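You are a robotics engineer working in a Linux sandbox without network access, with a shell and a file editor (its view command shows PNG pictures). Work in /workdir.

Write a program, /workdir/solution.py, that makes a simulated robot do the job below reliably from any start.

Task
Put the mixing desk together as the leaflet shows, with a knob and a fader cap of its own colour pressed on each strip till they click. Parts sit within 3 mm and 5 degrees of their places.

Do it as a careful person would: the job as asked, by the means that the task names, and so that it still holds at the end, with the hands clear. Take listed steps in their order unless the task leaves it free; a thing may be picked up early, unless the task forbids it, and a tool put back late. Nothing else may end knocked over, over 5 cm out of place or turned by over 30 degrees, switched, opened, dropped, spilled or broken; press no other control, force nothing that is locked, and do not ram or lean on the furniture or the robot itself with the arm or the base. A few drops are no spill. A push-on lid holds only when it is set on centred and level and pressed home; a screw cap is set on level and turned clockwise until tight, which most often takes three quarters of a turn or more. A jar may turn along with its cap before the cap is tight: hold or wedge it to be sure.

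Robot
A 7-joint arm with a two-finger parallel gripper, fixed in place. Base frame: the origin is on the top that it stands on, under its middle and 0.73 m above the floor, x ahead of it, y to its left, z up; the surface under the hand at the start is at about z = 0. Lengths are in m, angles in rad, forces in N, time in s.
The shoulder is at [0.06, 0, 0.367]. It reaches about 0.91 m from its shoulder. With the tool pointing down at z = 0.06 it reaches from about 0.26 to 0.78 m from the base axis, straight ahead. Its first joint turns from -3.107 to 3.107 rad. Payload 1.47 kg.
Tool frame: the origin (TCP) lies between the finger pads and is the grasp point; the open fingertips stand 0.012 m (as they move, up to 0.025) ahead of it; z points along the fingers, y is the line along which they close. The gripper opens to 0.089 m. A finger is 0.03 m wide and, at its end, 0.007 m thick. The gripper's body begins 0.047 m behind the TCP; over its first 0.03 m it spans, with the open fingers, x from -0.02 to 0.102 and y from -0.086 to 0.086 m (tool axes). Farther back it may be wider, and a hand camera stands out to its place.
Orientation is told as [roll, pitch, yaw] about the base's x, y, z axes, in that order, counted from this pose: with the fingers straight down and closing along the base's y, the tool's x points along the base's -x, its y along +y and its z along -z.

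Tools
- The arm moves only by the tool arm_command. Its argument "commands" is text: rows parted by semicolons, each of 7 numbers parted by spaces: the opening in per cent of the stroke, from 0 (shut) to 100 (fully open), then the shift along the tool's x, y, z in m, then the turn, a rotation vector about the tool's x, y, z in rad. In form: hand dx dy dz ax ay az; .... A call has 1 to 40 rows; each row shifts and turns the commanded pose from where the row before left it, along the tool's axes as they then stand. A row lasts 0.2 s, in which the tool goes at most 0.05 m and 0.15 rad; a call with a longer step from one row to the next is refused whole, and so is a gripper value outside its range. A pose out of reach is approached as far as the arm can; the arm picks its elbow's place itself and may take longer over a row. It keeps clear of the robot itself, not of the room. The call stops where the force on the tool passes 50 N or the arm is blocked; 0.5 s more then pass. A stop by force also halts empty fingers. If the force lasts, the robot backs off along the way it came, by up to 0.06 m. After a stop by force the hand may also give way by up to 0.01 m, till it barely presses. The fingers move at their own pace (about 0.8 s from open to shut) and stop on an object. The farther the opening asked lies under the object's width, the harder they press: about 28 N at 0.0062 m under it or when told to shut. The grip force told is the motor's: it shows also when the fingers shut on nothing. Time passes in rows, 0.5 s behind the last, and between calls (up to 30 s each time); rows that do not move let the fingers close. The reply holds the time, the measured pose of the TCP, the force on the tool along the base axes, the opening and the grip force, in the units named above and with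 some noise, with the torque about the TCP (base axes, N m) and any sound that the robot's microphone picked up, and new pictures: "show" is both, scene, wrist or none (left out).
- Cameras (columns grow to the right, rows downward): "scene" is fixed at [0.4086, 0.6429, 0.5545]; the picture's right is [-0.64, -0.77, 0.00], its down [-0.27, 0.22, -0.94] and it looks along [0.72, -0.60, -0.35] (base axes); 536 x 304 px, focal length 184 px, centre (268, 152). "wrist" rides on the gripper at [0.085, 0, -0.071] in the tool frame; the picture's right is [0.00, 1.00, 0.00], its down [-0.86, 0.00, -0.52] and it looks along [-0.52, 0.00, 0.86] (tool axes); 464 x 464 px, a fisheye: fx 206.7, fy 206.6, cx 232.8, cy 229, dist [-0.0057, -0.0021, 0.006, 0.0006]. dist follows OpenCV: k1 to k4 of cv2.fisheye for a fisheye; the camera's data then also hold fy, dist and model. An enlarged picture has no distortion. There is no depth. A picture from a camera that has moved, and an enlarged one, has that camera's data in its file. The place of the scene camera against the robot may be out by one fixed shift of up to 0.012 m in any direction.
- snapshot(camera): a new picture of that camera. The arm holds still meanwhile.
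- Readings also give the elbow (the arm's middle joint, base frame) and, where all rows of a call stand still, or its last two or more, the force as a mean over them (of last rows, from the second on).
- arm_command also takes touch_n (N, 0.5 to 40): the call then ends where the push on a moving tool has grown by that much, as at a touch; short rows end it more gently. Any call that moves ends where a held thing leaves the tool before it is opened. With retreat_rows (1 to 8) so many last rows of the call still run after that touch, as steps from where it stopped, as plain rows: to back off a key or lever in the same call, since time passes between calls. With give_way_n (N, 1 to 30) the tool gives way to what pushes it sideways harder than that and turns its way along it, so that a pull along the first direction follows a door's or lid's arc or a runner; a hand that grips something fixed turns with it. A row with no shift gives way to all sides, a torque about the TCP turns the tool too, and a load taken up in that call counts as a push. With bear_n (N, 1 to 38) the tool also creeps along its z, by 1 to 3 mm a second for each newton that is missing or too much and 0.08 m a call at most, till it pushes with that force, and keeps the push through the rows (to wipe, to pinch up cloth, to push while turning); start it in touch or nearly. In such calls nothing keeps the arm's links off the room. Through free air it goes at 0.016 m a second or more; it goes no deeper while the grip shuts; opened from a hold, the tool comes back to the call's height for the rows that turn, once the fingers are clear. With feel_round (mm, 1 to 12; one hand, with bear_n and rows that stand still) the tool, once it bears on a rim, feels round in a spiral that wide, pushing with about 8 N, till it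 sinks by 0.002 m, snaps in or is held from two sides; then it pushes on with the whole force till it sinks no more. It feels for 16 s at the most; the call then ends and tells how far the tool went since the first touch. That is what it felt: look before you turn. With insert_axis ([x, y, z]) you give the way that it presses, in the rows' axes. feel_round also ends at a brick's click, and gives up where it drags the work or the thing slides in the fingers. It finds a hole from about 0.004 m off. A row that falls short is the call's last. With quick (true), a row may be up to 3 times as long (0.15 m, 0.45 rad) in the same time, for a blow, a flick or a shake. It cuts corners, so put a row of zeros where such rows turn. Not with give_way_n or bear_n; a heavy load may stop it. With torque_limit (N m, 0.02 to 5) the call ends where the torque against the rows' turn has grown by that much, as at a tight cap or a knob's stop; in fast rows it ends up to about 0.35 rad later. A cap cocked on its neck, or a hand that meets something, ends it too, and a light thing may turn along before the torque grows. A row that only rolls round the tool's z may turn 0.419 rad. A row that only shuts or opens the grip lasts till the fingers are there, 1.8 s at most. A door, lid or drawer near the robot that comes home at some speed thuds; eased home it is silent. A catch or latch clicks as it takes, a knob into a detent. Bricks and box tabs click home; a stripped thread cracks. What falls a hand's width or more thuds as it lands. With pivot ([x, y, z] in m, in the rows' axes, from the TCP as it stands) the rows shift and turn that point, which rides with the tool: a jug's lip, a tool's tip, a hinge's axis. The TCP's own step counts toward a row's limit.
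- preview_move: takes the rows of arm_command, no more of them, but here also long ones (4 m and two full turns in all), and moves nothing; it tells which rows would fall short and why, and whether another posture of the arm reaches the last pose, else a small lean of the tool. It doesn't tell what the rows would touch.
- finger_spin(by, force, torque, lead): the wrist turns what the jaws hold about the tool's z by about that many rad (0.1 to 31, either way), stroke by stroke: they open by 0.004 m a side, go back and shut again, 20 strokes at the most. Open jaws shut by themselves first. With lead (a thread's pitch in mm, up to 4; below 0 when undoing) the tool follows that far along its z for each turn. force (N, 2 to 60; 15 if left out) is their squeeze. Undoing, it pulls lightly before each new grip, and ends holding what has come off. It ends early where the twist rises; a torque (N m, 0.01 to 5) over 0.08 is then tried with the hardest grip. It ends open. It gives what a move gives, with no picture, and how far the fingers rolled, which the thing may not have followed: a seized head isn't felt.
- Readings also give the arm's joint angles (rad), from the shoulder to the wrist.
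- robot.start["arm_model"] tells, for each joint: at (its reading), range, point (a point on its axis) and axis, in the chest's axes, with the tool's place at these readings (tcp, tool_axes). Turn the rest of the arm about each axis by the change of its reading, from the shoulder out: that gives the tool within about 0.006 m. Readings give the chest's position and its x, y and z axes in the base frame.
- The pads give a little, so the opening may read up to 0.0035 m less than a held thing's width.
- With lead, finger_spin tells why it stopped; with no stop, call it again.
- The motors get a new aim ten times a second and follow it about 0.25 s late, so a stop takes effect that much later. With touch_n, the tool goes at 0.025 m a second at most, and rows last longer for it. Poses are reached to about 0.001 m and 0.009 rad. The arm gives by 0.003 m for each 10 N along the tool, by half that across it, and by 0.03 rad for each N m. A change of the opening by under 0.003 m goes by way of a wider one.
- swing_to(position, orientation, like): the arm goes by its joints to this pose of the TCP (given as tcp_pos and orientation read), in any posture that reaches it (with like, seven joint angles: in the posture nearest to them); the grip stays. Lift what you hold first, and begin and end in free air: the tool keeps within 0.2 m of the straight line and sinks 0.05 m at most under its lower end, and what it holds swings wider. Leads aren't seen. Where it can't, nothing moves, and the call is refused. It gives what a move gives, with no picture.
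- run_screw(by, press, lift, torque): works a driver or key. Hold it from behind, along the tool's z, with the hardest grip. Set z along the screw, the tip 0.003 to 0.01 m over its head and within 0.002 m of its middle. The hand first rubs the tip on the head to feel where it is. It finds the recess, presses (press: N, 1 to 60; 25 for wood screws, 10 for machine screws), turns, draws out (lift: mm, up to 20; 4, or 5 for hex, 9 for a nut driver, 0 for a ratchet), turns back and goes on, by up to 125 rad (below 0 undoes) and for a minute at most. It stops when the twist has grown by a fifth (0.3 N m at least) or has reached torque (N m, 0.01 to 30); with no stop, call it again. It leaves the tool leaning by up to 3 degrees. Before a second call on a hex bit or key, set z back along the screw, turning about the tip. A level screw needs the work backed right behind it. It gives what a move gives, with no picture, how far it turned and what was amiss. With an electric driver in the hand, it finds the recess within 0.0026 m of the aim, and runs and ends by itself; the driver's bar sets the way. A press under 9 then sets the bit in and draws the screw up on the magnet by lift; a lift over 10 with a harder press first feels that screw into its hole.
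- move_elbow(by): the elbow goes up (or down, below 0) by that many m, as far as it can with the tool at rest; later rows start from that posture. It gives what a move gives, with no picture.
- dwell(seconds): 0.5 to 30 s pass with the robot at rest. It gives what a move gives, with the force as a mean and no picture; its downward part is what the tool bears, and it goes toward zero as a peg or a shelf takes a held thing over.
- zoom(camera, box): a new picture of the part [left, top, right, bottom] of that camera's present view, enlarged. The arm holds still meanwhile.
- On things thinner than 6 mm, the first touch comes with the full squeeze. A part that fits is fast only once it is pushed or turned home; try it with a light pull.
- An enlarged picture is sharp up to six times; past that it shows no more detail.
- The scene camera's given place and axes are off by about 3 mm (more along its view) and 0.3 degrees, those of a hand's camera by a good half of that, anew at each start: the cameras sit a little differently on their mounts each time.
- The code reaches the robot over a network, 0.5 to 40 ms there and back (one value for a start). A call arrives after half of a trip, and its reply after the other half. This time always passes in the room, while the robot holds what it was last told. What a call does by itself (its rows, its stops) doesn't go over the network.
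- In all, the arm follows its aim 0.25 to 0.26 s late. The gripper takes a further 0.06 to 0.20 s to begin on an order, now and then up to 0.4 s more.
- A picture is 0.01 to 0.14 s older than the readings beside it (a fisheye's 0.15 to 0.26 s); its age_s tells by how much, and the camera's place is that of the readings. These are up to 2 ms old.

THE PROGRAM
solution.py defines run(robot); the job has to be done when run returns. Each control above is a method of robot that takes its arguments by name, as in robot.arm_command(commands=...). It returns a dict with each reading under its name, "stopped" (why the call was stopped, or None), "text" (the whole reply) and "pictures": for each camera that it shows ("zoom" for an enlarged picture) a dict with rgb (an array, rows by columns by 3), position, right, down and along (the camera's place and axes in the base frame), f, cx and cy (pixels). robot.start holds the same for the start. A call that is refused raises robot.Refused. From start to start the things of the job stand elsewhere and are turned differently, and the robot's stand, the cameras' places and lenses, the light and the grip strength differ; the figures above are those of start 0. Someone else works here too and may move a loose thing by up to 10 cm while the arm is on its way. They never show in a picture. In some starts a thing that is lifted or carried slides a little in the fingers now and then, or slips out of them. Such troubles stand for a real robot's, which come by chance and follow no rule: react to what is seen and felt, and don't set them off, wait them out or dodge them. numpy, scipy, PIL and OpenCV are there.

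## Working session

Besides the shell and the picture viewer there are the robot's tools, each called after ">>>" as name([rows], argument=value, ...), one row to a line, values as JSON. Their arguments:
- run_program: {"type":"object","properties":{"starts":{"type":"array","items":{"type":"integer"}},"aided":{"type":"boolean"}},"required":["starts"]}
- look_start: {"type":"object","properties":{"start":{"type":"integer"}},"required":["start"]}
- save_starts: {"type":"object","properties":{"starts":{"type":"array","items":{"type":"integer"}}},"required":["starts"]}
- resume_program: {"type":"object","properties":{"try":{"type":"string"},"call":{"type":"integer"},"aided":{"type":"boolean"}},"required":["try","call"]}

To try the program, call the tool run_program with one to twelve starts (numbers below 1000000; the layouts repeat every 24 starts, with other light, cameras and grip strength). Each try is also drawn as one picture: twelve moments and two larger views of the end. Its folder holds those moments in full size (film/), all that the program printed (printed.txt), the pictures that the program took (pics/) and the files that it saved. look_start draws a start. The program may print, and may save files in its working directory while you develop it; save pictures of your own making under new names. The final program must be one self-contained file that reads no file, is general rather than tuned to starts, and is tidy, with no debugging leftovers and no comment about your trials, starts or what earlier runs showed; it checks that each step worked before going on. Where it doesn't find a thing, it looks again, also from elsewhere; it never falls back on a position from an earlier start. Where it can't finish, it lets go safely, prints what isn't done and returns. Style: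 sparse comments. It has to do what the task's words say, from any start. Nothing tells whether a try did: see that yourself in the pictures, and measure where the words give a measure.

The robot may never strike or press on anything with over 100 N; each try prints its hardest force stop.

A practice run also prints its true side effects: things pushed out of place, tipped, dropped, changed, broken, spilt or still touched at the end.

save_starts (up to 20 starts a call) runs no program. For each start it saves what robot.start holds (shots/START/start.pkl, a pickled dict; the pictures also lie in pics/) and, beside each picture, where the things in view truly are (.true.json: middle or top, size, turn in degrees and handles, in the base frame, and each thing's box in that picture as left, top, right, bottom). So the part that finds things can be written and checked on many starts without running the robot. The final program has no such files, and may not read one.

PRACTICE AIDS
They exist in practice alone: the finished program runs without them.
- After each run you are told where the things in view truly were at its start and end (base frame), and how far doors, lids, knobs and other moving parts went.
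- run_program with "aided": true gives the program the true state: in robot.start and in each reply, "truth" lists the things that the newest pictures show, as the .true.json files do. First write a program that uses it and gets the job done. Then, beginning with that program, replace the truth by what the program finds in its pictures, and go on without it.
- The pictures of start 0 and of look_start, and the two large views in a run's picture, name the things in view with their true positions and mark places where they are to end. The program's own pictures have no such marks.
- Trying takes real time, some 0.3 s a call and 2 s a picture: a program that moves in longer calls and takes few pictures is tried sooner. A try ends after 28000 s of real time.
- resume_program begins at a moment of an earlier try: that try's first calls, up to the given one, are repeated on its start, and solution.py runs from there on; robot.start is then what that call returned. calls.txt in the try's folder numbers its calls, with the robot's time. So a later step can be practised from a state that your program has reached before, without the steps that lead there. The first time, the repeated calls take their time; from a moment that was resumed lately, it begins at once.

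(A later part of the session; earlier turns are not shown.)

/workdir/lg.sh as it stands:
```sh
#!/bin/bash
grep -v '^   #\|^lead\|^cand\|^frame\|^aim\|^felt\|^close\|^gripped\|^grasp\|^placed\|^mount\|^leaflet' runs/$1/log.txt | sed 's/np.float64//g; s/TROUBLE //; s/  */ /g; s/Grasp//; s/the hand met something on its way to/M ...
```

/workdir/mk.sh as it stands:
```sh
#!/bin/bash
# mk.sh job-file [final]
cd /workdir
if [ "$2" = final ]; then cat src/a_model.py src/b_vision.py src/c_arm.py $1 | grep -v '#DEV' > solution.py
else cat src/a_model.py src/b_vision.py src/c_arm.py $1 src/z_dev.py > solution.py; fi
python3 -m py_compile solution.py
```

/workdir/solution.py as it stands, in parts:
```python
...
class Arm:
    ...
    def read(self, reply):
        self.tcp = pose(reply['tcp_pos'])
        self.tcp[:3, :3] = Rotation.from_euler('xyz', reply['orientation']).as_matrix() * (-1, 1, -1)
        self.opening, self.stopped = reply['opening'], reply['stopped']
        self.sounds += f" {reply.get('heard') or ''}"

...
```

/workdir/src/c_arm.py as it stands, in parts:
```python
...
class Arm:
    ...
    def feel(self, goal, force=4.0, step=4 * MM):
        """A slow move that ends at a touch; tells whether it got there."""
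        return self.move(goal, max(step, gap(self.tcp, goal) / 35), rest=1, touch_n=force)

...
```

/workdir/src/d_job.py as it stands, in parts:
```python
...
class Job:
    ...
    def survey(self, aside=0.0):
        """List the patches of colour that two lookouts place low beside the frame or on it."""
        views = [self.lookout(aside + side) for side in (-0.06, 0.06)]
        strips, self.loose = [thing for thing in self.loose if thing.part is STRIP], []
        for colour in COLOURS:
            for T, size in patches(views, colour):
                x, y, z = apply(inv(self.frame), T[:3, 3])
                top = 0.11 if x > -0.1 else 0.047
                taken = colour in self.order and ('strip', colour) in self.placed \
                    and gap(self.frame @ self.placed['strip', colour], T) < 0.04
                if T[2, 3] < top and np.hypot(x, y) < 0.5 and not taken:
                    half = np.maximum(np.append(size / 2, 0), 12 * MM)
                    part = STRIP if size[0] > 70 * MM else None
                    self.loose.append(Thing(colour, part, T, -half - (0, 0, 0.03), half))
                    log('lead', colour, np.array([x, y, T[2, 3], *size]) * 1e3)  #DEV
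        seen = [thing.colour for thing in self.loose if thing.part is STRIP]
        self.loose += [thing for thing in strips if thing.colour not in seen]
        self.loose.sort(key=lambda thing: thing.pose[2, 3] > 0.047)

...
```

```bash
cd /workdir; ./lg.sh 034_start3; ./lg.sh 034_start10
```

```text
 yellow strip
 red strip
staged drop ([0.567, -0.028, 0.033], 5.0, 90)
lump 0.28 [510.28 -21.54 50.27] [56.03 10.19 34. ] ([0.567, -0.028, 0.033], 5.0, 90)
spare 0.023
rescue [509.94 -11.04 54.27 0. 0. 1.83] [-0. -1. 0.] (0, 0, 0, 0.068, 0.015) 1 [565.42 2.65 70.54 130. -0.15 -0.07]
MET the fallen red strip ([0.567, -0.028, 0.033], -88.0, 90)
lump 0.36 [563.84 -19.52 52.79] [134.03 10.61 14. ] ([0.567, -0.028, 0.033], 49.0, 90)
spare 0.043
rescue [568.86 -30.01 56.79 0. 0. 0.08] [0. 1. 0.] (0, 0, 0, 0.068, 0.015) 1 [ 565.57 64.51 70.54 -130. 0.11 -0.05]
the red strip had fallen ([0.562, 0.073, 0.032], 90.0, 0)
 blue strip
 green strip
 yellow knob
staged drop ([0.584, -0.348, 0.052], 0.0, 90)
review 1.0 0.461 0.32 [ 0.02 1.34 -0.01 0. 0. 0. ] ([0.584, -0.348, 0.052], 0.0, 90)
lump 0.61 [ 582.98 -348.46 54.15] [6.01 6.01 4. ] ([0.584, -0.348, 0.052], 0.0, 90)
spare 0.018
rescue [ 582.98 -348.46 64.15 0. 0. -0.2 ] [0 0 1] (-90, 0, 7, 0.046, 0.015) 0 [ 565.64 49.7 35.95 127.05 -127.51 -0. ]
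the yellow knob had fallen ([0.564, 0.059, 0.022], 0.0, 90)
review 1.0 0.491 0.3 [-0.49 1.59 0. 0. 0. 0. ] ([0.564, 0.059, 0.022], 0.0, 90)
lump 1.0 [563.19 60.85 22.15] [ 6.3 4.47 10. ] ([0.564, 0.059, 0.022], 0.0, 90)
spare 0.043
rescue [ 563.19 60.85 32.4 -0. -0. -105. ] [1. 0. 0.] (0, -20, 5, 0.04, (0.017)) 2 [565.92 93.49 39.52 -97.65 -97.43 -45.53]
the yellow knob had fallen ([0.565, 0.107, 0.02], -108.0, 0)
review 0.8 1.153 0.4 [ 0.77 -1.85 3.99 -0. -0. 0. ] ([0.565, 0.107, 0.02], -108.0, 0)
 red knob
the grip missed the red knob ([0.67, -0.455, 0.02], 92.0, 0)
review 0.96 0.396 0.38 [ 1.82 -2.13 4. -0. 0. -0. ] ([0.67, -0.455, 0.02], 92.0, 0)
 blue knob
 green knob
 yellow fader cap
 red fader cap
 blue fader cap
 green fader cap
staged drop ([0.637, -0.118, 0.065], 95.0, 0)
review 0.77 1.261 0.8 [-1.91 -0.01 4. 0. 0. 0.27] ([0.637, -0.118, 0.065], 95.0, 0)
lump 0.23 [ 642.96 -118.17 64.89] [4. 4.01 2. ] ([0.637, -0.118, 0.065], 95.0, 0)
spare 0.018
rescue [ 642.96 -118.17 74.89 0. 0. -0.12] [0 0 1] (0, 0, 0, 0.046, 0.015) 0 [565.58 26.76 35.85 180. -0.19 -0. ]
the green fader cap had fallen ([0.559, 0.029, 0.02], 90.0, 0)
review 1.0 1.576 0.8 [-2.26 -0.01 4. 0. 0. 0.37] ([0.559, 0.029, 0.02], 90.0, 0)
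 yellow strip
 red strip
staged drop ([0.57, -0.14, 0.062], 92.0, 0)
lump 1.0 [ 570.28 -140.66 66.2 ] [136.98 47.97 42. ] ([0.57, -0.14, 0.062], 92.0, 0)
spare 0.018
rescue [ 570.28 -140.66 72.2 0. 0. 2.02] [0 0 1] (0, 0, 0, 0.068, 0.015) 0 [564.33 39.38 45.88 180. 0.15 0. ]
the red strip had fallen ([0.564, 0.04, 0.032], 90.0, 0)
 blue strip
 green strip
 yellow knob
staged drop ([0.598, -0.35, 0.052], 92.0, 12)
review 0.8 1.179 0.4 [ 0.81 -1.67 3.98 -0. 0. 0. ] ([0.598, -0.35, 0.052], 92.0, 12)
lump 0.36 [ 593.58 -347.82 52.49] [4. 4. 2.] ([0.598, -0.35, 0.052], 92.0, 12)
spare 0.018
rescue [ 593.58 -347.82 62.49 0. 0. 0.04] [0 0 1] (-90, 15, 7, 0.046, 0.015) 0 [ 564.77 4.93 39.04 119.32 -119.24 15.71]
the yellow knob had fallen ([0.565, 0.007, 0.02], 96.0, 0)
review 1.0 1.031 0.32 [-1.25 1.68 0.01 0. 0.01 -0. ] ([0.565, 0.007, 0.02], 96.0, 0)
 red knob
 blue knob
 green knob
 yellow fader cap
 red fader cap
 blue fader cap
staged drop ([0.63, -0.165, 0.065], 78.0, 0)
review 0.93 1.207 0.85 [-0.4 -0. 8. -0. 0. -0.26] ([0.63, -0.165, 0.065], 78.0, 0)
lump 0.41 [ 628.99 -161.04 65.96] [4.01 2.01 6. ] ([0.63, -0.165, 0.065], 78.0, 0)
spare 0.018
rescue [ 628.99 -161.04 75.96 0. 0. 0.1 ] [0 0 1] (75, 0, 0, 0.046, 0.015) 0 [564.53 9.35 35.85 142.71 109.7 0. ]
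the blue fader cap had fallen ([0.564, 0.006, 0.02], 75.0, 0)
review 1.0 1.270 0.8 [-2.11 0.01 4. -0. 0. -0.23] ([0.564, 0.006, 0.02], 75.0, 0)
 green fader cap
```

```bash
cd /workdir && ./mk.sh src/d_job.py final && wc solution.py && (python3 -m pyflakes solution.py || true) && awk 'length>120{print FILENAME": "FNR": "length}' solution.py; grep -n 'log(\|show(\|tru(\|STAGE\|DEV\|globals\|open(\|truth' solution.py; python3 - <<'E'
import ast,re,builtins
src=open('solution.py').read()
t=ast.parse(src)
names=[n.name for n in ast.walk(t) if isinstance(n,(ast.FunctionDef,ast.ClassDef))]
names+=[x.id for n in t.body if isinstance(n,ast.Assign) for tt in n.targets for x in ast.walk(tt) if isinstance(x,ast.Name)]
names+=[a.asname or a.name for n in t.body if isinstance(n,(ast.Import,ast.ImportFrom)) for a in n.names]
for n in names:
    if len(re.findall(r'\b'+n+r'\b',src))<2: print('unused',n)
# unused locals / undefined globals
import symtable
top=symtable.symtable(src,'s','exec'); G={s.get_name() for s in top.get_symbols() if s.is_assigned() or s.is_imported() or s.is_namespace()}
def walk(tb):
    for s in tb.get_symbols():
        if s.is_global() and s.get_name() not in G and not hasattr(builtins,s.get_name()): print('undefined',tb.get_name(),s.get_name())
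    for c in tb.get_children(): walk(c)
walk(top)
for f in ast.walk(t):
    if isinstance(f,ast.FunctionDef):
        st={x.id for x in ast.walk(f) if isinstance(x,ast.Name) and isinstance(x.ctx,ast.Store)}|{a.arg for a in f.args.args}
        ld={x.id for x in ast.walk(f) if isinstance(x,ast.Name) and isinstance(x.ctx,ast.Load)}
        if st-ld-{'_','self'}: print('unused local',f.name,st-ld-{'_','self'})
E
grep -n '#' solution.py | grep -v -- '-----'; sed -n '/# -* fitting/,$p' solution.py
```

```text
 1267  7820 61174 solution.py
387:    shade = np.log(view.white + 8)
415:    plans = {z: np.dstack([view.plan(np.log(view.white + 8), grid + (0, 0, z)) for view in views])
443:    shades = np.array([np.dstack([view.plan(np.log(cv2.blur(channel, (3, 3)) + 8), grid, covers)
unused run
unused local survey {'z'}
15:# Heights of the TCP for searches, surveys and empty travel, and of the foot of a carried part.
17:# Hue, its tolerance and the least saturation of each colour.
84:# A part's origin is the middle of its printed top, and its x points to the desk's front.
85:# A mark is a row of point, normal, channel and half width. It lies on a line of that half
86:# width or, if that is zero, on an edge where the channel falls along the normal.
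144:# The leaflet's easel, lying on its face: x runs from the fold along the face, the foot points up.
312:# How far a pose may stray from its guess along and about its own axes.
1252:        # A part that fails gets another turn after the others of its kind, and again at the end.
    # ------------------------------------------------------------ fitting

    def base_of(self, part, colour):
        """What the part goes on, that thing's pose, and the part's place on it."""
        if part is STRIP:
            return FRAME, self.frame, shift(0, SLOTS[self.order.index(colour)] * MM, STRIP_SEAT)
        return STRIP, self.frame @ self.placed['strip', colour], shift(POSTS[part.name], 0, part.height)

    def aim(self, part, colour, held):
        """Measure the held part and its place in one picture."""
        arm = self.arm
        base, at, offset = self.base_of(part, colour)
        area = product((-0.03, 0.09), (-0.03, 0.03)) if part is STRIP else product((-0.02, 0.06), (-0.02, 0.02))
        ground = apply(at @ at_height(offset, 0), [(x, y, 0) for x, y in area])
        view = arm.zoom(np.vstack([apply(arm.tcp @ held, part.hull), ground]))
        guesses = [shift(z=-drop * MM) @ arm.tcp @ held for drop in (0, 3, 6, 9, -3)]
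        if part is STRIP:
            own = best_fit([view], part, guesses, SWUNG)
        else:
            own = best_fit([view], part, guesses, SLID, good=0.88)
        covers = [(part, own.pose)] + [cover for cover in self.covers() if cover[0] is not base]
        under = best_fit([view], base, around(at), LEVEL, covers=covers)
        if own.score < 0.5:
            raise Trouble(f'the {colour} {part.name} has shifted in the fingers')
        if under.score < 0.5:
            raise Trouble(f'the {base.name} is no longer where it was')
        return inv(arm.tcp) @ own.pose, under.pose @ offset

    def press(self, part, goal, insist):
        """Feel the way down to the goal; tells whether the part went home."""
        arm = self.arm

        def home():
            return arm.tcp[2, 3] < goal[2, 3] + 2 * MM if part is STRIP else 'snap' in arm.sounds

        arm.sounds = ''
        arm.feel(shift(z=-3 * MM) @ goal, 4, step=2 * MM)
        if insist and not home() and arm.holds():
            arm.wiggle(6 if part is STRIP else 13)
        return home() and arm.holds()

    def put(self, part, colour, held):
        arm = self.arm
        _, at, offset = self.base_of(part, colour)
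        place = at @ offset
        depth = STRIP.height - STRIP_SEAT if part is STRIP else POST_HEIGHT
        arm.travel(at_height(place, CLEAR + part.height) @ inv(held), step=0.025)
        held, place = self.aim(part, colour, held)
        for attempt, x in enumerate((0, 0, 0.8, -0.8, 0) if part is STRIP else (-0.4, 0, 2.5, -2.5)):
            arm.go(shift(z=depth + 3 * MM) @ place @ inv(held), step=0.015)
            held, place = self.aim(part, colour, held)
            goal = place @ shift(x * MM) @ inv(held)
            arm.go(shift(z=depth + 1.5 * MM) @ goal, rest=1)
            arm.trim(shift(z=depth + 1.5 * MM) @ goal)
            if self.press(part, goal, insist=part is not STRIP or attempt > 3):
                break
        else:
            raise Trouble(f'the {colour} {part.name} did not go home')
        arm.grip(arm.opening + (11 if part is STRIP else 18) * MM)
        self.in_hand = None
        self.check(part, colour, place)

    def check(self, part, colour, place):
        """Lift the open hand, and note the part as fitted if it is seen in its place."""
        arm = self.arm
        arm.go(shift(z=LOOK_ABOVE) @ arm.tcp)
        found = fit([arm.zoom(apply(place, part.hull * 1.3))], part, place,
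                    LEVEL * (1, 1, 5, 1, 1, 1) if part is STRIP else LEVEL)
        if found.score < 0.75 or gap(found.pose, place) > 6 * MM or found.pose[2, 3] > place[2, 3] + 2.5 * MM \
                or 'pop' in arm.sounds:
            raise Trouble(f'the {colour} {part.name} did not stay in its place')
        self.placed[part.name, colour] = inv(self.frame) @ found.pose

    def review(self, part, colour):
        """See that the part's strip is still seated, and press the part home if it stands on its post."""
        arm = self.arm
        _, at, offset = self.base_of(part, colour)
        place = at @ offset
        self.hover(at, 0.13)
        covers = [(other, at @ self.base_of(other, colour)[2]) for other in (KNOB, CAP)]
        strip = fit([arm.zoom(apply(at, STRIP.hull))], STRIP, at, LEVEL, covers=covers)
        found = best_fit([arm.zoom(apply(place, part.hull * 1.5))], part,
                         [shift(z=z * MM) @ place for z in (0, 4, 8)], LEVEL, good=0.9)
        if strip.score < 0.5 or gap(strip.pose, at) > 3 * MM:
            del self.placed['strip', colour]
        elif found.score > 0.9:
            tool = tool_for(part, place, Grasp(0, 0, 0, 0, 0))
            arm.grip(0)
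            arm.go(shift(z=0.02) @ tool)
            arm.feel(shift(z=-11 * MM) @ tool, 13, step=2 * MM)
            arm.width, arm.sounds = 0.04, ''
            if arm.stopped:
                self.check(part, colour, place)

    def is_due(self, part, colour):
        return (part.name, colour) not in self.placed and (part is STRIP or ('strip', colour) in self.placed)

    def install(self, part, colour):
        for _ in range(6):
            try:
                if (part.name, colour) in self.tried:
                    self.arm.swing(bearing(self.frame))
                    self.measure_frame()
                    self.survey()
                    if part is not STRIP:
                        self.review(part, colour)
                self.tried.add((part.name, colour))
                if self.is_due(part, colour):
                    T = self.find(part, colour)
                    if T is None:
                        print(f'Trouble: the {colour} {part.name} was not found')
                    else:
                        self.put(part, colour, self.pick(part, colour, T))
                return
            except self.mishaps as trouble:
                print(f'Trouble: {trouble}')
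                self.let_go()

    def assemble(self):
        self.get_ready()
        self.calibrate_camera()
        # A part that fails gets another turn after the others of its kind, and again at the end.
        for part, colour in 2 * list(product(PARTS.values(), 2 * self.order)):
            if self.is_due(part, colour):
                self.install(part, colour)
        self.lookout()


def run(robot):
    job = Job(robot)
    try:
        job.assemble()
    except job.mishaps as trouble:
        print(f'Trouble: {trouble}')
        job.let_go()
    missing = [f'{colour} {name}' for name, colour in product(PARTS, COLOURS) if (name, colour) not in job.placed]
    print('Not fitted: ' + ', '.join(missing) if missing else 'The mixing desk is complete.')
python3.13: No module named pyflakes
```

```bash
cd /workdir && sed -i 's/x, y, z = apply(inv(self.frame), T\[:3, 3\])/x, y, _ = apply(inv(self.frame), T[:3, 3])/; s/@ goal, rest=1)/@ goal)/' src/d_job.py && sed -i 's/, rest=1, touch_n=force/, touch_n=force/; s/@ goal, rest=1)/@ goal)/' src/c_arm.py && ./mk.sh src/d_job.py final && grep -n 'rest=' solution.py && cp solution.py v/sol_035.py && cp -r src src_bak_035 && md5sum solution.py
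```

```text
583:    def move(self, goal, step=0.04, rest=1, **options):
627:            self.go(rise if self.reaches(rise) else at_height(self.tcp, HIGH), step=step, rest=0)
7e88f16ced709a7861db88ac1dff63be  solution.py
```

>>> run_program(starts=[96,97,98,99,101,102,103,104,106,109,110,111])

```text
start 96: the program ran to its end; ended at 367 s after 278 calls; force stops 0; side effects: none; picture: runs/035_start96/film.png
truly, at the start (base frame, m): blue channel strip middle [0.505, -0.46, 0.032], turned 90.0 degrees; green channel strip middle [0.505, -0.375, 0.032], turned 90.0 degrees; yellow channel strip middle [0.505, 0.045, 0.032], turned 90.0 degrees; red channel strip middle [0.505, 0.13, 0.032], turned 90.0 degrees; yellow gain knob middle [0.662, -0.375, 0.02], turned 90.0 degrees; red gain knob middle [0.662, -0.435, 0.02], turned 90.0 degrees; blue gain knob middle [0.662, -0.255, 0.02], turned 90.0 degrees; green gain knob middle [0.662, -0.315, 0.02], turned 90.0 degrees; yellow fader cap middle [0.662, 0.105, 0.02], turned 90.0 degrees; red fader cap middle [0.662, 0.045, 0.02], turned 90.0 degrees; blue fader cap middle [0.662, -0.015, 0.02], turned 90.0 degrees; small mixing desk frame middle [0.53, -0.165, 0.028], turned 90.0 degrees; mixing desk leaflet middle [0.26, -0.278, 0.133], turned 87.0 degrees; mixer kit board middle [0.55, -0.165, 0.006], turned 90.0 degrees; repair board middle [0.503, -0.147, -0.159], turned 90.0 degrees
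truly, at the end (base frame, m): blue channel strip middle [0.53, -0.133, 0.044], turned 90.0 degrees; green channel strip middle [0.531, -0.066, 0.044], turned 90.0 degrees; yellow channel strip middle [0.531, -0.264, 0.044], turned 90.0 degrees; red channel strip middle [0.531, -0.199, 0.044], turned 90.0 degrees; yellow gain knob middle [0.493, -0.264, 0.065], turned 90.0 degrees; red gain knob middle [0.493, -0.198, 0.065], turned 90.0 degrees; blue gain knob middle [0.492, -0.133, 0.065], turned 90.0 degrees; green gain knob middle [0.493, -0.066, 0.065], turned 90.0 degrees; yellow fader cap middle [0.565, -0.264, 0.065], turned 91.0 degrees; red fader cap middle [0.565, -0.199, 0.065], turned 89.0 degrees; blue fader cap middle [0.564, -0.133, 0.065], turned 90.0 degrees; green fader cap middle [0.565, -0.066, 0.065], turned 90.0 degrees; small mixing desk frame middle [0.53, -0.165, 0.028], turned 90.0 degrees; mixer kit board middle [0.55, -0.165, 0.006], turned 90.0 degrees; mixing desk leaflet middle [0.26, -0.278, 0.133], turned 87.0 degrees
truly, parts that move: cable reeler supply drum turns from 0 (shut) to 360 (open) degrees: 0 at the start, 0 to 0 on the way, 0 at the end
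The mixing desk is complete.

start 97: the program ran to its end; ended at 541 s after 399 calls; force stops 0; side effects: none; picture: runs/035_start97/film.png
truly, at the start (base frame, m): blue channel strip middle [0.505, -0.46, 0.032], turned 90.0 degrees; green channel strip middle [0.505, -0.375, 0.032], turned 90.0 degrees; yellow channel strip middle [0.505, 0.045, 0.032], turned 90.0 degrees; red channel strip middle [0.505, 0.13, 0.032], turned 90.0 degrees; yellow gain knob middle [0.662, -0.375, 0.02], turned 90.0 degrees; red gain knob middle [0.662, -0.435, 0.02], turned 90.0 degrees; blue gain knob middle [0.662, -0.255, 0.02], turned 90.0 degrees; green gain knob middle [0.662, -0.315, 0.02], turned 90.0 degrees; yellow fader cap middle [0.662, 0.105, 0.02], turned 90.0 degrees; red fader cap middle [0.662, 0.045, 0.02], turned 90.0 degrees; blue fader cap middle [0.662, -0.015, 0.02], turned 90.0 degrees; green fader cap middle [0.662, -0.075, 0.02], turned 90.0 degrees; small mixing desk frame middle [0.53, -0.165, 0.028], turned 90.0 degrees; mixer kit board middle [0.55, -0.165, 0.006], turned 90.0 degrees
truly, at the end (base frame, m): blue channel strip middle [0.531, -0.131, 0.044], turned 90.0 degrees; green channel strip middle [0.531, -0.065, 0.044], turned 90.0 degrees; yellow channel strip middle [0.53, -0.263, 0.044], turned 90.0 degrees; red channel strip middle [0.53, -0.198, 0.044], turned 90.0 degrees; yellow gain knob middle [0.492, -0.263, 0.065], turned 90.0 degrees; red gain knob middle [0.492, -0.198, 0.065], turned 90.0 degrees; blue gain knob middle [0.493, -0.131, 0.065], turned 90.0 degrees; green gain knob middle [0.493, -0.065, 0.065], turned 90.0 degrees; yellow fader cap middle [0.564, -0.263, 0.065], turned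 90.0 degrees; red fader cap middle [0.564, -0.197, 0.065], turned 91.0 degrees; blue fader cap middle [0.565, -0.131, 0.065], turned 89.0 degrees; green fader cap middle [0.565, -0.065, 0.065], turned 89.0 degrees; small mixing desk frame middle [0.53, -0.165, 0.028], turned 90.0 degrees; mixer kit board middle [0.55, -0.165, 0.006], turned 90.0 degrees; mixing desk leaflet middle [0.242, -0.263, 0.133], turned 90.0 degrees
truly, parts that move: cable reeler crank turns from 0 (shut) to 360 (open) degrees: 0 at the start, 0 to 0 on the way, 0 at the end; cable reeler supply drum turns from 0 (shut) to 360 (open) degrees: 0 at the start, 0 to 0 on the way, 0 at the end
Trouble: a move fell short (stopped in row 2: the held thing left the tool; the commanded pose is now the measured one)
Trouble: the red fader cap had fallen
Trouble: the red fader cap had fallen
The mixing desk is complete.

start 98: the program ran to its end; ended at 416 s after 325 calls; force stops 0; side effects: none; picture: runs/035_start98/film.png
truly, at the start (base frame, m): blue channel strip middle [0.505, -0.46, 0.032], turned 90.0 degrees; green channel strip middle [0.505, -0.375, 0.032], turned 90.0 degrees; yellow channel strip middle [0.505, 0.045, 0.032], turned 90.0 degrees; red channel strip middle [0.505, 0.13, 0.032], turned 90.0 degrees; yellow gain knob middle [0.662, -0.375, 0.02], turned 90.0 degrees; red gain knob middle [0.662, -0.435, 0.02], turned 90.0 degrees; blue gain knob middle [0.662, -0.255, 0.02], turned 90.0 degrees; green gain knob middle [0.662, -0.315, 0.02], turned 90.0 degrees; yellow fader cap middle [0.662, 0.105, 0.02], turned 90.0 degrees; red fader cap middle [0.662, 0.045, 0.02], turned 90.0 degrees; blue fader cap middle [0.662, -0.015, 0.02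], turned 90.0 degrees; green fader cap middle [0.662, -0.075, 0.02], turned 90.0 degrees; mixing desk leaflet middle [0.325, -0.118, 0.14], turned 88.0 degrees; small mixing desk frame middle [0.53, -0.165, 0.028], turned 90.0 degrees; mixer kit board middle [0.55, -0.165, 0.006], turned 90.0 degrees
truly, at the end (base frame, m): blue channel strip middle [0.531, -0.132, 0.044], turned 90.0 degrees; green channel strip middle [0.531, -0.065, 0.044], turned 90.0 degrees; yellow channel strip middle [0.531, -0.263, 0.044], turned 90.0 degrees; red channel strip middle [0.531, -0.197, 0.044], turned 90.0 degrees; yellow gain knob middle [0.493, -0.264, 0.065], turned 90.0 degrees; red gain knob middle [0.493, -0.198, 0.065], turned 90.0 degrees; blue gain knob middle [0.493, -0.133, 0.065], turned 90.0 degrees; green gain knob middle [0.493, -0.066, 0.065], turned 90.0 degrees; yellow fader cap middle [0.565, -0.263, 0.065], turned 90.0 degrees; red fader cap middle [0.565, -0.197, 0.065], turned 90.0 degrees; blue fader cap middle [0.565, -0.132, 0.065], turned 91.0 degrees; green fader cap middle [0.565, -0.065, 0.065], turned 91.0 degrees; small mixing desk frame middle [0.53, -0.165, 0.028], turned 90.0 degrees; mixer kit board middle [0.55, -0.165, 0.006], turned 90.0 degrees; mixing desk leaflet middle [0.324, -0.118, 0.14], turned 88.0 degrees
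truly, parts that move: cable reeler supply drum turns from 0 (shut) to 360 (open) degrees: 0 at the start, 0 to 0 on the way, 0 at the end
Trouble: the yellow strip is no longer where it was
The mixing desk is complete.

start 99: the program ran to its end; ended at 382 s after 294 calls; force stops 0; side effects: none; picture: runs/035_start99/film.png
truly, at the start (base frame, m): blue channel strip middle [0.555, -0.51, 0.032], turned 90.0 degrees; green channel strip middle [0.555, -0.425, 0.032], turned 90.0 degrees; yellow channel strip middle [0.555, -0.005, 0.032], turned 90.0 degrees; red channel strip middle [0.555, 0.08, 0.032], turned 90.0 degrees; yellow gain knob middle [0.712, -0.425, 0.02], turned 90.0 degrees; red gain knob middle [0.712, -0.485, 0.02], turned 90.0 degrees; blue gain knob middle [0.712, -0.305, 0.02], turned 90.0 degrees; green gain knob middle [0.712, -0.365, 0.02], turned 90.0 degrees; yellow fader cap middle [0.712, 0.055, 0.02], turned 90.0 degrees; red fader cap middle [0.712, -0.005, 0.02], turned 90.0 degrees; blue fader cap middle [0.712, -0.065, 0.02], turned 90.0 degrees; green fader cap middle [0.712, -0.125, 0.02], turned 90.0 degrees; small mixing desk frame middle [0.58, -0.215, 0.028], turned 90.0 degrees; mixer kit board middle [0.6, -0.215, 0.006], turned 90.0 degrees
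truly, at the end (base frame, m): blue channel strip middle [0.58, -0.182, 0.044], turned 90.0 degrees; green channel strip middle [0.581, -0.116, 0.044], turned 90.0 degrees; yellow channel strip middle [0.581, -0.315, 0.044], turned 90.0 degrees; red channel strip middle [0.581, -0.248, 0.044], turned 90.0 degrees; yellow gain knob middle [0.543, -0.315, 0.065], turned 90.0 degrees; red gain knob middle [0.543, -0.249, 0.065], turned 90.0 degrees; blue gain knob middle [0.542, -0.182, 0.065], turned 91.0 degrees; green gain knob middle [0.543, -0.116, 0.065], turned 71.0 degrees; yellow fader cap middle [0.615, -0.315, 0.065], turned 89.0 degrees; red fader cap middle [0.615, -0.248, 0.065], turned 91.0 degrees; blue fader cap middle [0.614, -0.182, 0.065], turned 91.0 degrees; green fader cap middle [0.615, -0.116, 0.065], turned 90.0 degrees; small mixing desk frame middle [0.58, -0.215, 0.028], turned 90.0 degrees; mixer kit board middle [0.6, -0.215, 0.006], turned 90.0 degrees; mixing desk leaflet middle [0.272, -0.286, 0.133], turned 99.0 degrees
truly, parts that move: cable reeler supply drum turns from 0 (shut) to 360 (open) degrees: 0 at the start, 0 to 0 on the way, 0 at the end
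The mixing desk is complete.

start 101: the program ran to its end; ended at 358 s after 272 calls; force stops 0; side effects: none; picture: runs/035_start101/film.png
truly, at the start (base frame, m): blue channel strip middle [0.505, -0.46, 0.032], turned 90.0 degrees; green channel strip middle [0.505, -0.375, 0.032], turned 90.0 degrees; yellow channel strip middle [0.505, 0.045, 0.032], turned 90.0 degrees; red channel strip middle [0.505, 0.13, 0.032], turned 90.0 degrees; yellow gain knob middle [0.662, -0.375, 0.02], turned 90.0 degrees; red gain knob middle [0.662, -0.435, 0.02], turned 90.0 degrees; blue gain knob middle [0.662, -0.255, 0.02], turned 90.0 degrees; green gain knob middle [0.662, -0.315, 0.02], turned 90.0 degrees; yellow fader cap middle [0.662, 0.105, 0.02], turned 90.0 degrees; red fader cap middle [0.662, 0.045, 0.02], turned 90.0 degrees; blue fader cap middle [0.662, -0.015, 0.02], turned 90.0 degrees; green fader cap middle [0.662, -0.075, 0.02], turned 90.0 degrees; small mixing desk frame middle [0.53, -0.165, 0.028], turned 90.0 degrees; mixer kit board middle [0.55, -0.165, 0.006], turned 90.0 degrees; mixing desk leaflet middle [0.243, -0.252, 0.133], turned 91.0 degrees
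truly, at the end (base frame, m): blue channel strip middle [0.531, -0.132, 0.044], turned 90.0 degrees; green channel strip middle [0.53, -0.066, 0.044], turned 90.0 degrees; yellow channel strip middle [0.53, -0.264, 0.044], turned 90.0 degrees; red channel strip middle [0.531, -0.198, 0.044], turned 90.0 degrees; yellow gain knob middle [0.492, -0.264, 0.065], turned 90.0 degrees; red gain knob middle [0.493, -0.198, 0.065], turned 90.0 degrees; blue gain knob middle [0.493, -0.132, 0.065], turned 90.0 degrees; green gain knob middle [0.492, -0.066, 0.065], turned 90.0 degrees; yellow fader cap middle [0.564, -0.264, 0.065], turned 88.0 degrees; red fader cap middle [0.565, -0.198, 0.065], turned 90.0 degrees; blue fader cap middle [0.565, -0.132, 0.065], turned 90.0 degrees; green fader cap middle [0.564, -0.066, 0.065], turned 90.0 degrees; small mixing desk frame middle [0.53, -0.165, 0.028], turned 90.0 degrees; mixer kit board middle [0.55, -0.165, 0.006], turned 90.0 degrees; mixing desk leaflet middle [0.243, -0.252, 0.133], turned 91.0 degrees
truly, parts that move: cable reeler crank turns from 0 (shut) to 360 (open) degrees: 0 at the start, 0 to 0 on the way, 0 at the end; cable reeler supply drum turns from 0 (shut) to 360 (open) degrees: 0 at the start, 0 to 0 on the way, 0 at the end
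The mixing desk is complete.

start 102: the program ran to its end; ended at 389 s after 299 calls; force stops 0; side effects: none; picture: runs/035_start102/film.png
truly, at the start (base frame, m): blue channel strip middle [0.455, -0.01, 0.032], turned 90.0 degrees; green channel strip middle [0.455, 0.075, 0.032], turned 90.0 degrees; yellow channel strip middle [0.455, 0.495, 0.032], turned 90.0 degrees; red channel strip middle [0.455, 0.58, 0.032], turned 90.0 degrees; yellow gain knob middle [0.612, 0.075, 0.02], turned 90.0 degrees; red gain knob middle [0.612, 0.015, 0.02], turned 90.0 degrees; blue gain knob middle [0.612, 0.195, 0.02], turned 90.0 degrees; green gain knob middle [0.612, 0.135, 0.02], turned 90.0 degrees; yellow fader cap middle [0.612, 0.555, 0.02], turned 90.0 degrees; blue fader cap middle [0.612, 0.435, 0.02], turned 90.0 degrees; green fader cap middle [0.612, 0.375, 0.02], turned 90.0 degrees; mixing desk leaflet middle [0.19, 0.383, 0.133], turned 97.0 degrees; small mixing desk frame middle [0.48, 0.285, 0.028], turned 90.0 degrees; mixer kit board middle [0.5, 0.285, 0.006], turned 90.0 degrees
truly, at the end (base frame, m): blue channel strip middle [0.48, 0.318, 0.044], turned 90.0 degrees; green channel strip middle [0.48, 0.384, 0.044], turned 90.0 degrees; yellow channel strip middle [0.48, 0.185, 0.044], turned 90.0 degrees; red channel strip middle [0.48, 0.253, 0.044], turned 90.0 degrees; yellow gain knob middle [0.442, 0.185, 0.065], turned 90.0 degrees; red gain knob middle [0.442, 0.253, 0.065], turned 90.0 degrees; blue gain knob middle [0.442, 0.318, 0.065], turned 90.0 degrees; green gain knob middle [0.442, 0.384, 0.065], turned 90.0 degrees; yellow fader cap middle [0.514, 0.185, 0.065], turned 90.0 degrees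; red fader cap middle [0.514, 0.253, 0.065], turned 90.0 degrees; blue fader cap middle [0.514, 0.319, 0.065], turned 90.0 degrees; green fader cap middle [0.514, 0.384, 0.065], turned 90.0 degrees; small mixing desk frame middle [0.48, 0.285, 0.028], turned 90.0 degrees; mixer kit board middle [0.5, 0.285, 0.006], turned 90.0 degrees; mixing desk leaflet middle [0.19, 0.383, 0.133], turned 97.0 degrees
truly, parts that move: cable reeler crank turns from 0 (shut) to 360 (open) degrees: 0 at the start, 0 to 0 on the way, 0 at the end; cable reeler supply drum turns from 0 (shut) to 360 (open) degrees: 0 at the start, 0 to 0 on the way, 0 at the end
The mixing desk is complete.

start 103: the program ran to its end; ended at 418 s after 316 calls; force stops 0; side effects: none; picture: runs/035_start103/film.png
truly, at the start (base frame, m): blue channel strip middle [0.505, -0.46, 0.032], turned 90.0 degrees; green channel strip middle [0.505, -0.375, 0.032], turned 90.0 degrees; yellow channel strip middle [0.505, 0.045, 0.032], turned 90.0 degrees; red channel strip middle [0.505, 0.13, 0.032], turned 90.0 degrees; yellow gain knob middle [0.662, -0.375, 0.02], turned 90.0 degrees; yellow fader cap middle [0.662, 0.105, 0.02], turned 90.0 degrees; red fader cap middle [0.662, 0.045, 0.02], turned 90.0 degrees; mixing desk leaflet middle [0.567, -0.099, 0.069], turned 156.0 degrees; small mixing desk frame middle [0.53, -0.165, 0.028], turned 90.0 degrees; mixer kit board middle [0.55, -0.165, 0.006], turned 90.0 degrees
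truly, at the end (base frame, m): blue channel strip middle [0.531, -0.133, 0.044], turned 90.0 degrees; green channel strip middle [0.531, -0.065, 0.044], turned 90.0 degrees; yellow channel strip middle [0.53, -0.264, 0.044], turned 90.0 degrees; red channel strip middle [0.53, -0.198, 0.044], turned 90.0 degrees; yellow gain knob middle [0.492, -0.265, 0.065], turned 90.0 degrees; red gain knob middle [0.492, -0.198, 0.065], turned 90.0 degrees; blue gain knob middle [0.493, -0.133, 0.065], turned 90.0 degrees; green gain knob middle [0.493, -0.065, 0.065], turned 90.0 degrees; yellow fader cap middle [0.564, -0.264, 0.065], turned 91.0 degrees; red fader cap middle [0.564, -0.198, 0.065], turned 91.0 degrees; blue fader cap middle [0.565, -0.133, 0.065], turned 90.0 degrees; green fader cap middle [0.565, -0.065, 0.065], turned 90.0 degrees; small mixing desk frame middle [0.53, -0.165, 0.028], turned 90.0 degrees; mixer kit board middle [0.55, -0.165, 0.006], turned 90.0 degrees; mixing desk leaflet middle [0.269, -0.264, 0.133], turned 90.0 degrees
truly, parts that move: cable reeler crank turns from 0 (shut) to 360 (open) degrees: 0 at the start, 0 to 0 on the way, 0 at the end; cable reeler supply drum turns from 0 (shut) to 360 (open) degrees: 0 at the start, 0 to 0 on the way, 0 at the end
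The mixing desk is complete.

start 104: the program ran to its end; ended at 432 s after 324 calls; force stops 0; side effects: none; picture: runs/035_start104/film.png
truly, at the start (base frame, m): blue channel strip middle [0.505, -0.46, 0.032], turned 90.0 degrees; green channel strip middle [0.505, -0.375, 0.032], turned 90.0 degrees; red channel strip middle [0.499, 0.137, 0.032], turned 85.0 degrees; yellow gain knob middle [0.662, -0.375, 0.02], turned 90.0 degrees; red gain knob middle [0.662, -0.435, 0.02], turned 90.0 degrees; yellow fader cap middle [0.662, 0.105, 0.02], turned 90.0 degrees; mixing desk leaflet middle [0.57, -0.11, 0.07], turned 137.0 degrees; small mixing desk frame middle [0.53, -0.165, 0.028], turned 90.0 degrees; mixer kit board middle [0.55, -0.165, 0.006], turned 90.0 degrees
truly, at the end (base frame, m): blue channel strip middle [0.531, -0.132, 0.044], turned 90.0 degrees; green channel strip middle [0.53, -0.066, 0.044], turned 90.0 degrees; yellow channel strip middle [0.531, -0.264, 0.044], turned 90.0 degrees; red channel strip middle [0.531, -0.198, 0.044], turned 90.0 degrees; yellow gain knob middle [0.493, -0.264, 0.065], turned 90.0 degrees; red gain knob middle [0.493, -0.199, 0.065], turned 90.0 degrees; blue gain knob middle [0.493, -0.132, 0.065], turned 90.0 degrees; green gain knob middle [0.492, -0.066, 0.065], turned 70.0 degrees; yellow fader cap middle [0.565, -0.264, 0.065], turned 90.0 degrees; red fader cap middle [0.565, -0.198, 0.065], turned 90.0 degrees; blue fader cap middle [0.565, -0.132, 0.065], turned 89.0 degrees; green fader cap middle [0.564, -0.066, 0.065], turned 90.0 degrees; small mixing desk frame middle [0.53, -0.165, 0.028], turned 90.0 degrees; mixer kit board middle [0.55, -0.165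, 0.006], turned 90.0 degrees; mixing desk leaflet middle [0.261, -0.256, 0.133], turned 90.0 degrees
truly, parts that move: cable reeler crank turns from 0 (shut) to 360 (open) degrees: 0 at the start, 0 to 0 on the way, 0 at the end
Trouble: the green knob is no longer where it was
The mixing desk is complete.

start 106: the program ran to its end; ended at 391 s after 296 calls; force stops 0; side effects: none; picture: runs/035_start106/film.png
truly, at the start (base frame, m): blue channel strip middle [0.555, -0.51, 0.032], turned 90.0 degrees; green channel strip middle [0.555, -0.425, 0.032], turned 90.0 degrees; yellow channel strip middle [0.555, -0.005, 0.032], turned 90.0 degrees; red channel strip middle [0.555, 0.08, 0.032], turned 90.0 degrees; yellow gain knob middle [0.712, -0.425, 0.02], turned 90.0 degrees; red gain knob middle [0.712, -0.485, 0.02], turned 90.0 degrees; blue gain knob middle [0.712, -0.305, 0.02], turned 90.0 degrees; green gain knob middle [0.712, -0.365, 0.02], turned 90.0 degrees; yellow fader cap middle [0.712, 0.055, 0.02], turned 90.0 degrees; red fader cap middle [0.712, -0.005, 0.02], turned 90.0 degrees; blue fader cap middle [0.712, -0.065, 0.02], turned 90.0 degrees; green fader cap middle [0.712, -0.125, 0.02], turned 90.0 degrees; small mixing desk frame middle [0.58, -0.215, 0.028], turned 90.0 degrees; mixer kit board middle [0.6, -0.215, 0.006], turned 90.0 degrees
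truly, at the end (base frame, m): blue channel strip middle [0.581, -0.182, 0.044], turned 90.0 degrees; green channel strip middle [0.58, -0.116, 0.044], turned 90.0 degrees; yellow channel strip middle [0.581, -0.315, 0.044], turned 90.0 degrees; red channel strip middle [0.581, -0.248, 0.044], turned 90.0 degrees; yellow gain knob middle [0.543, -0.315, 0.065], turned 91.0 degrees; red gain knob middle [0.543, -0.248, 0.065], turned 90.0 degrees; blue gain knob middle [0.543, -0.182, 0.065], turned 90.0 degrees; green gain knob middle [0.542, -0.116, 0.065], turned 90.0 degrees; yellow fader cap middle [0.615, -0.315, 0.065], turned 90.0 degrees; red fader cap middle [0.615, -0.248, 0.065], turned 90.0 degrees; blue fader cap middle [0.615, -0.182, 0.065], turned 91.0 degrees; green fader cap middle [0.614, -0.116, 0.065], turned 90.0 degrees; small mixing desk frame middle [0.58, -0.215, 0.028], turned 90.0 degrees; mixer kit board middle [0.6, -0.215, 0.006], turned 90.0 degrees; mixing desk leaflet middle [0.275, -0.287, 0.133], turned 96.0 degrees
truly, parts that move: cable reeler crank turns from 0 (shut) to 360 (open) degrees: 0 at the start, 0 to 0 on the way, 0 at the end; cable reeler supply drum turns from 0 (shut) to 360 (open) degrees: 0 at the start, 0 to 0 on the way, 0 at the end
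The mixing desk is complete.

start 109: the program ran to its end; ended at 478 s after 369 calls; force stops 0; side effects: none; picture: runs/035_start109/film.png
truly, at the start (base frame, m): blue channel strip middle [0.505, -0.46, 0.032], turned 90.0 degrees; green channel strip middle [0.505, -0.375, 0.032], turned 90.0 degrees; yellow channel strip middle [0.505, 0.045, 0.032], turned 90.0 degrees; red channel strip middle [0.505, 0.13, 0.032], turned 90.0 degrees; yellow gain knob middle [0.662, -0.375, 0.02], turned 90.0 degrees; red gain knob middle [0.662, -0.435, 0.02], turned 90.0 degrees; blue gain knob middle [0.662, -0.255, 0.02], turned 90.0 degrees; green gain knob middle [0.662, -0.315, 0.02], turned 90.0 degrees; yellow fader cap middle [0.662, 0.105, 0.02], turned 90.0 degrees; red fader cap middle [0.662, 0.045, 0.02], turned 90.0 degrees; mixing desk leaflet middle [0.233, -0.252, 0.133], turned 89.0 degrees; small mixing desk frame middle [0.53, -0.165, 0.028], turned 90.0 degrees; mixer kit board middle [0.55, -0.165, 0.006], turned 90.0 degrees
truly, at the end (base frame, m): blue channel strip middle [0.53, -0.133, 0.044], turned 90.0 degrees; green channel strip middle [0.531, -0.066, 0.044], turned 90.0 degrees; yellow channel strip middle [0.531, -0.265, 0.044], turned 90.0 degrees; red channel strip middle [0.531, -0.199, 0.044], turned 90.0 degrees; yellow gain knob middle [0.493, -0.265, 0.065], turned 90.0 degrees; red gain knob middle [0.493, -0.199, 0.065], turned 75.0 degrees; blue gain knob middle [0.492, -0.133, 0.065], turned 90.0 degrees; green gain knob middle [0.493, -0.066, 0.065], turned 91.0 degrees; yellow fader cap middle [0.565, -0.265, 0.066], turned 87.0 degrees; red fader cap middle [0.565, -0.199, 0.065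], turned 90.0 degrees; blue fader cap middle [0.564, -0.133, 0.065], turned 90.0 degrees; green fader cap middle [0.565, -0.066, 0.065], turned 91.0 degrees; small mixing desk frame middle [0.53, -0.165, 0.028], turned 90.0 degrees; mixer kit board middle [0.55, -0.165, 0.006], turned 90.0 degrees; mixing desk leaflet middle [0.233, -0.252, 0.133], turned 89.0 degrees
truly, parts that move: cable reeler supply drum turns from 0 (shut) to 360 (open) degrees: 0 at the start, 0 to 0 on the way, 0 at the end
Trouble: a move fell short (stopped in row 13: the held thing left the tool; the commanded pose is now the measured one)
Trouble: the blue strip had fallen
Trouble: the grip missed the yellow fader cap
Trouble: the yellow fader cap has shifted in the fingers
The mixing desk is complete.

start 110: the program ran to its end; ended at 565 s after 404 calls; force stops 0; side effects: none; picture: runs/035_start110/film.png
truly, at the start (base frame, m): blue channel strip middle [0.505, -0.46, 0.032], turned 90.0 degrees; green channel strip middle [0.505, -0.375, 0.032], turned 90.0 degrees; yellow channel strip middle [0.505, 0.045, 0.032], turned 90.0 degrees; red channel strip middle [0.505, 0.13, 0.032], turned 90.0 degrees; yellow gain knob middle [0.662, -0.375, 0.02], turned 90.0 degrees; red gain knob middle [0.662, -0.435, 0.02], turned 90.0 degrees; blue gain knob middle [0.662, -0.255, 0.02], turned 90.0 degrees; green gain knob middle [0.662, -0.315, 0.02], turned 90.0 degrees; yellow fader cap middle [0.662, 0.105, 0.02], turned 90.0 degrees; red fader cap middle [0.662, 0.045, 0.02], turned 90.0 degrees; blue fader cap middle [0.662, -0.015, 0.02], turned 90.0 degrees; mixing desk leaflet middle [0.238, -0.246, 0.133], turned 84.0 degrees; cable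 reeler crank middle [0.394, -0.78, 0.312], turned to 0.0 degrees (shut 0.0, open 360.0); small mixing desk frame middle [0.53, -0.165, 0.028], turned 90.0 degrees
truly, at the end (base frame, m): blue channel strip middle [0.531, -0.133, 0.044], turned 90.0 degrees; green channel strip middle [0.53, -0.067, 0.044], turned 90.0 degrees; yellow channel strip middle [0.53, -0.264, 0.044], turned 90.0 degrees; red channel strip middle [0.531, -0.198, 0.044], turned 90.0 degrees; yellow gain knob middle [0.492, -0.264, 0.065], turned 90.0 degrees; red gain knob middle [0.493, -0.198, 0.065], turned 90.0 degrees; blue gain knob middle [0.493, -0.133, 0.065], turned 91.0 degrees; green gain knob middle [0.492, -0.067, 0.065], turned 90.0 degrees; yellow fader cap middle [0.564, -0.264, 0.065], turned 92.0 degrees; red fader cap middle [0.565, -0.198, 0.065], turned 90.0 degrees; blue fader cap middle [0.565, -0.132, 0.065], turned 91.0 degrees; green fader cap middle [0.564, -0.067, 0.065], turned -89.0 degrees; small mixing desk frame middle [0.53, -0.165, 0.028], turned 90.0 degrees; mixer kit board middle [0.55, -0.165, 0.006], turned 90.0 degrees; mixing desk leaflet middle [0.238, -0.246, 0.133], turned 84.0 degrees
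truly, parts that move: cable reeler crank turns from 0 (shut) to 360 (open) degrees: 0 at the start, 0 to 0 on the way, 0 at the end; cable reeler supply drum turns from 0 (shut) to 360 (open) degrees: 0 at the start, 0 to 0 on the way, 0 at the end
Trouble: a move fell short (stopped in row 2: the held thing left the tool; the commanded pose is now the measured one)
Trouble: the green fader cap had fallen
Trouble: the green fader cap had fallen
The mixing desk is complete.

start 111: the program ran to its end; ended at 371 s after 292 calls; force stops 0; side effects: none; picture: runs/035_start111/film.png
truly, at the start (base frame, m): blue channel strip middle [0.505, -0.46, 0.032], turned 90.0 degrees; green channel strip middle [0.505, -0.375, 0.032], turned 90.0 degrees; yellow channel strip middle [0.505, 0.045, 0.032], turned 90.0 degrees; red channel strip middle [0.505, 0.13, 0.032], turned 90.0 degrees; yellow gain knob middle [0.662, -0.375, 0.02], turned 90.0 degrees; red gain knob middle [0.662, -0.435, 0.02], turned 90.0 degrees; blue gain knob middle [0.662, -0.255, 0.02], turned 90.0 degrees; green gain knob middle [0.662, -0.315, 0.02], turned 90.0 degrees; yellow fader cap middle [0.662, 0.105, 0.02], turned 90.0 degrees; red fader cap middle [0.662, 0.045, 0.02], turned 90.0 degrees; blue fader cap middle [0.662, -0.015, 0.02], turned 90.0 degrees; green fader cap middle [0.662, -0.075, 0.02], turned 90.0 degrees; mixing desk leaflet middle [0.275, -0.285, 0.133], turned 93.0 degrees; small mixing desk frame middle [0.53, -0.165, 0.028], turned 90.0 degrees; mixer kit board middle [0.55, -0.165, 0.006], turned 90.0 degrees
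truly, at the end (base frame, m): blue channel strip middle [0.53, -0.132, 0.044], turned 90.0 degrees; green channel strip middle [0.53, -0.066, 0.044], turned 90.0 degrees; yellow channel strip middle [0.53, -0.265, 0.044], turned 90.0 degrees; red channel strip middle [0.53, -0.198, 0.044], turned 90.0 degrees; yellow gain knob middle [0.492, -0.265, 0.065], turned 90.0 degrees; red gain knob middle [0.492, -0.198, 0.065], turned 90.0 degrees; blue gain knob middle [0.492, -0.132, 0.065], turned 90.0 degrees; green gain knob middle [0.492, -0.067, 0.065], turned 90.0 degrees; yellow fader cap middle [0.564, -0.265, 0.065], turned 91.0 degrees; red fader cap middle [0.564, -0.198, 0.065], turned 91.0 degrees; blue fader cap middle [0.564, -0.132, 0.065], turned 92.0 degrees; green fader cap middle [0.564, -0.066, 0.065], turned 91.0 degrees; small mixing desk frame middle [0.53, -0.165, 0.028], turned 90.0 degrees; mixer kit board middle [0.55, -0.165, 0.006], turned 90.0 degrees; mixing desk leaflet middle [0.275, -0.285, 0.133], turned 93.0 degrees
truly, parts that move: cable reeler crank turns from 0 (shut) to 360 (open) degrees: 0 at the start, 0 to 0 on the way, 0 at the end; cable reeler supply drum turns from 0 (shut) to 360 (open) degrees: 0 at the start, 0 to 0 on the way, 0 at the end
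Trouble: the red strip is no longer where it was
The mixing desk is complete.
```

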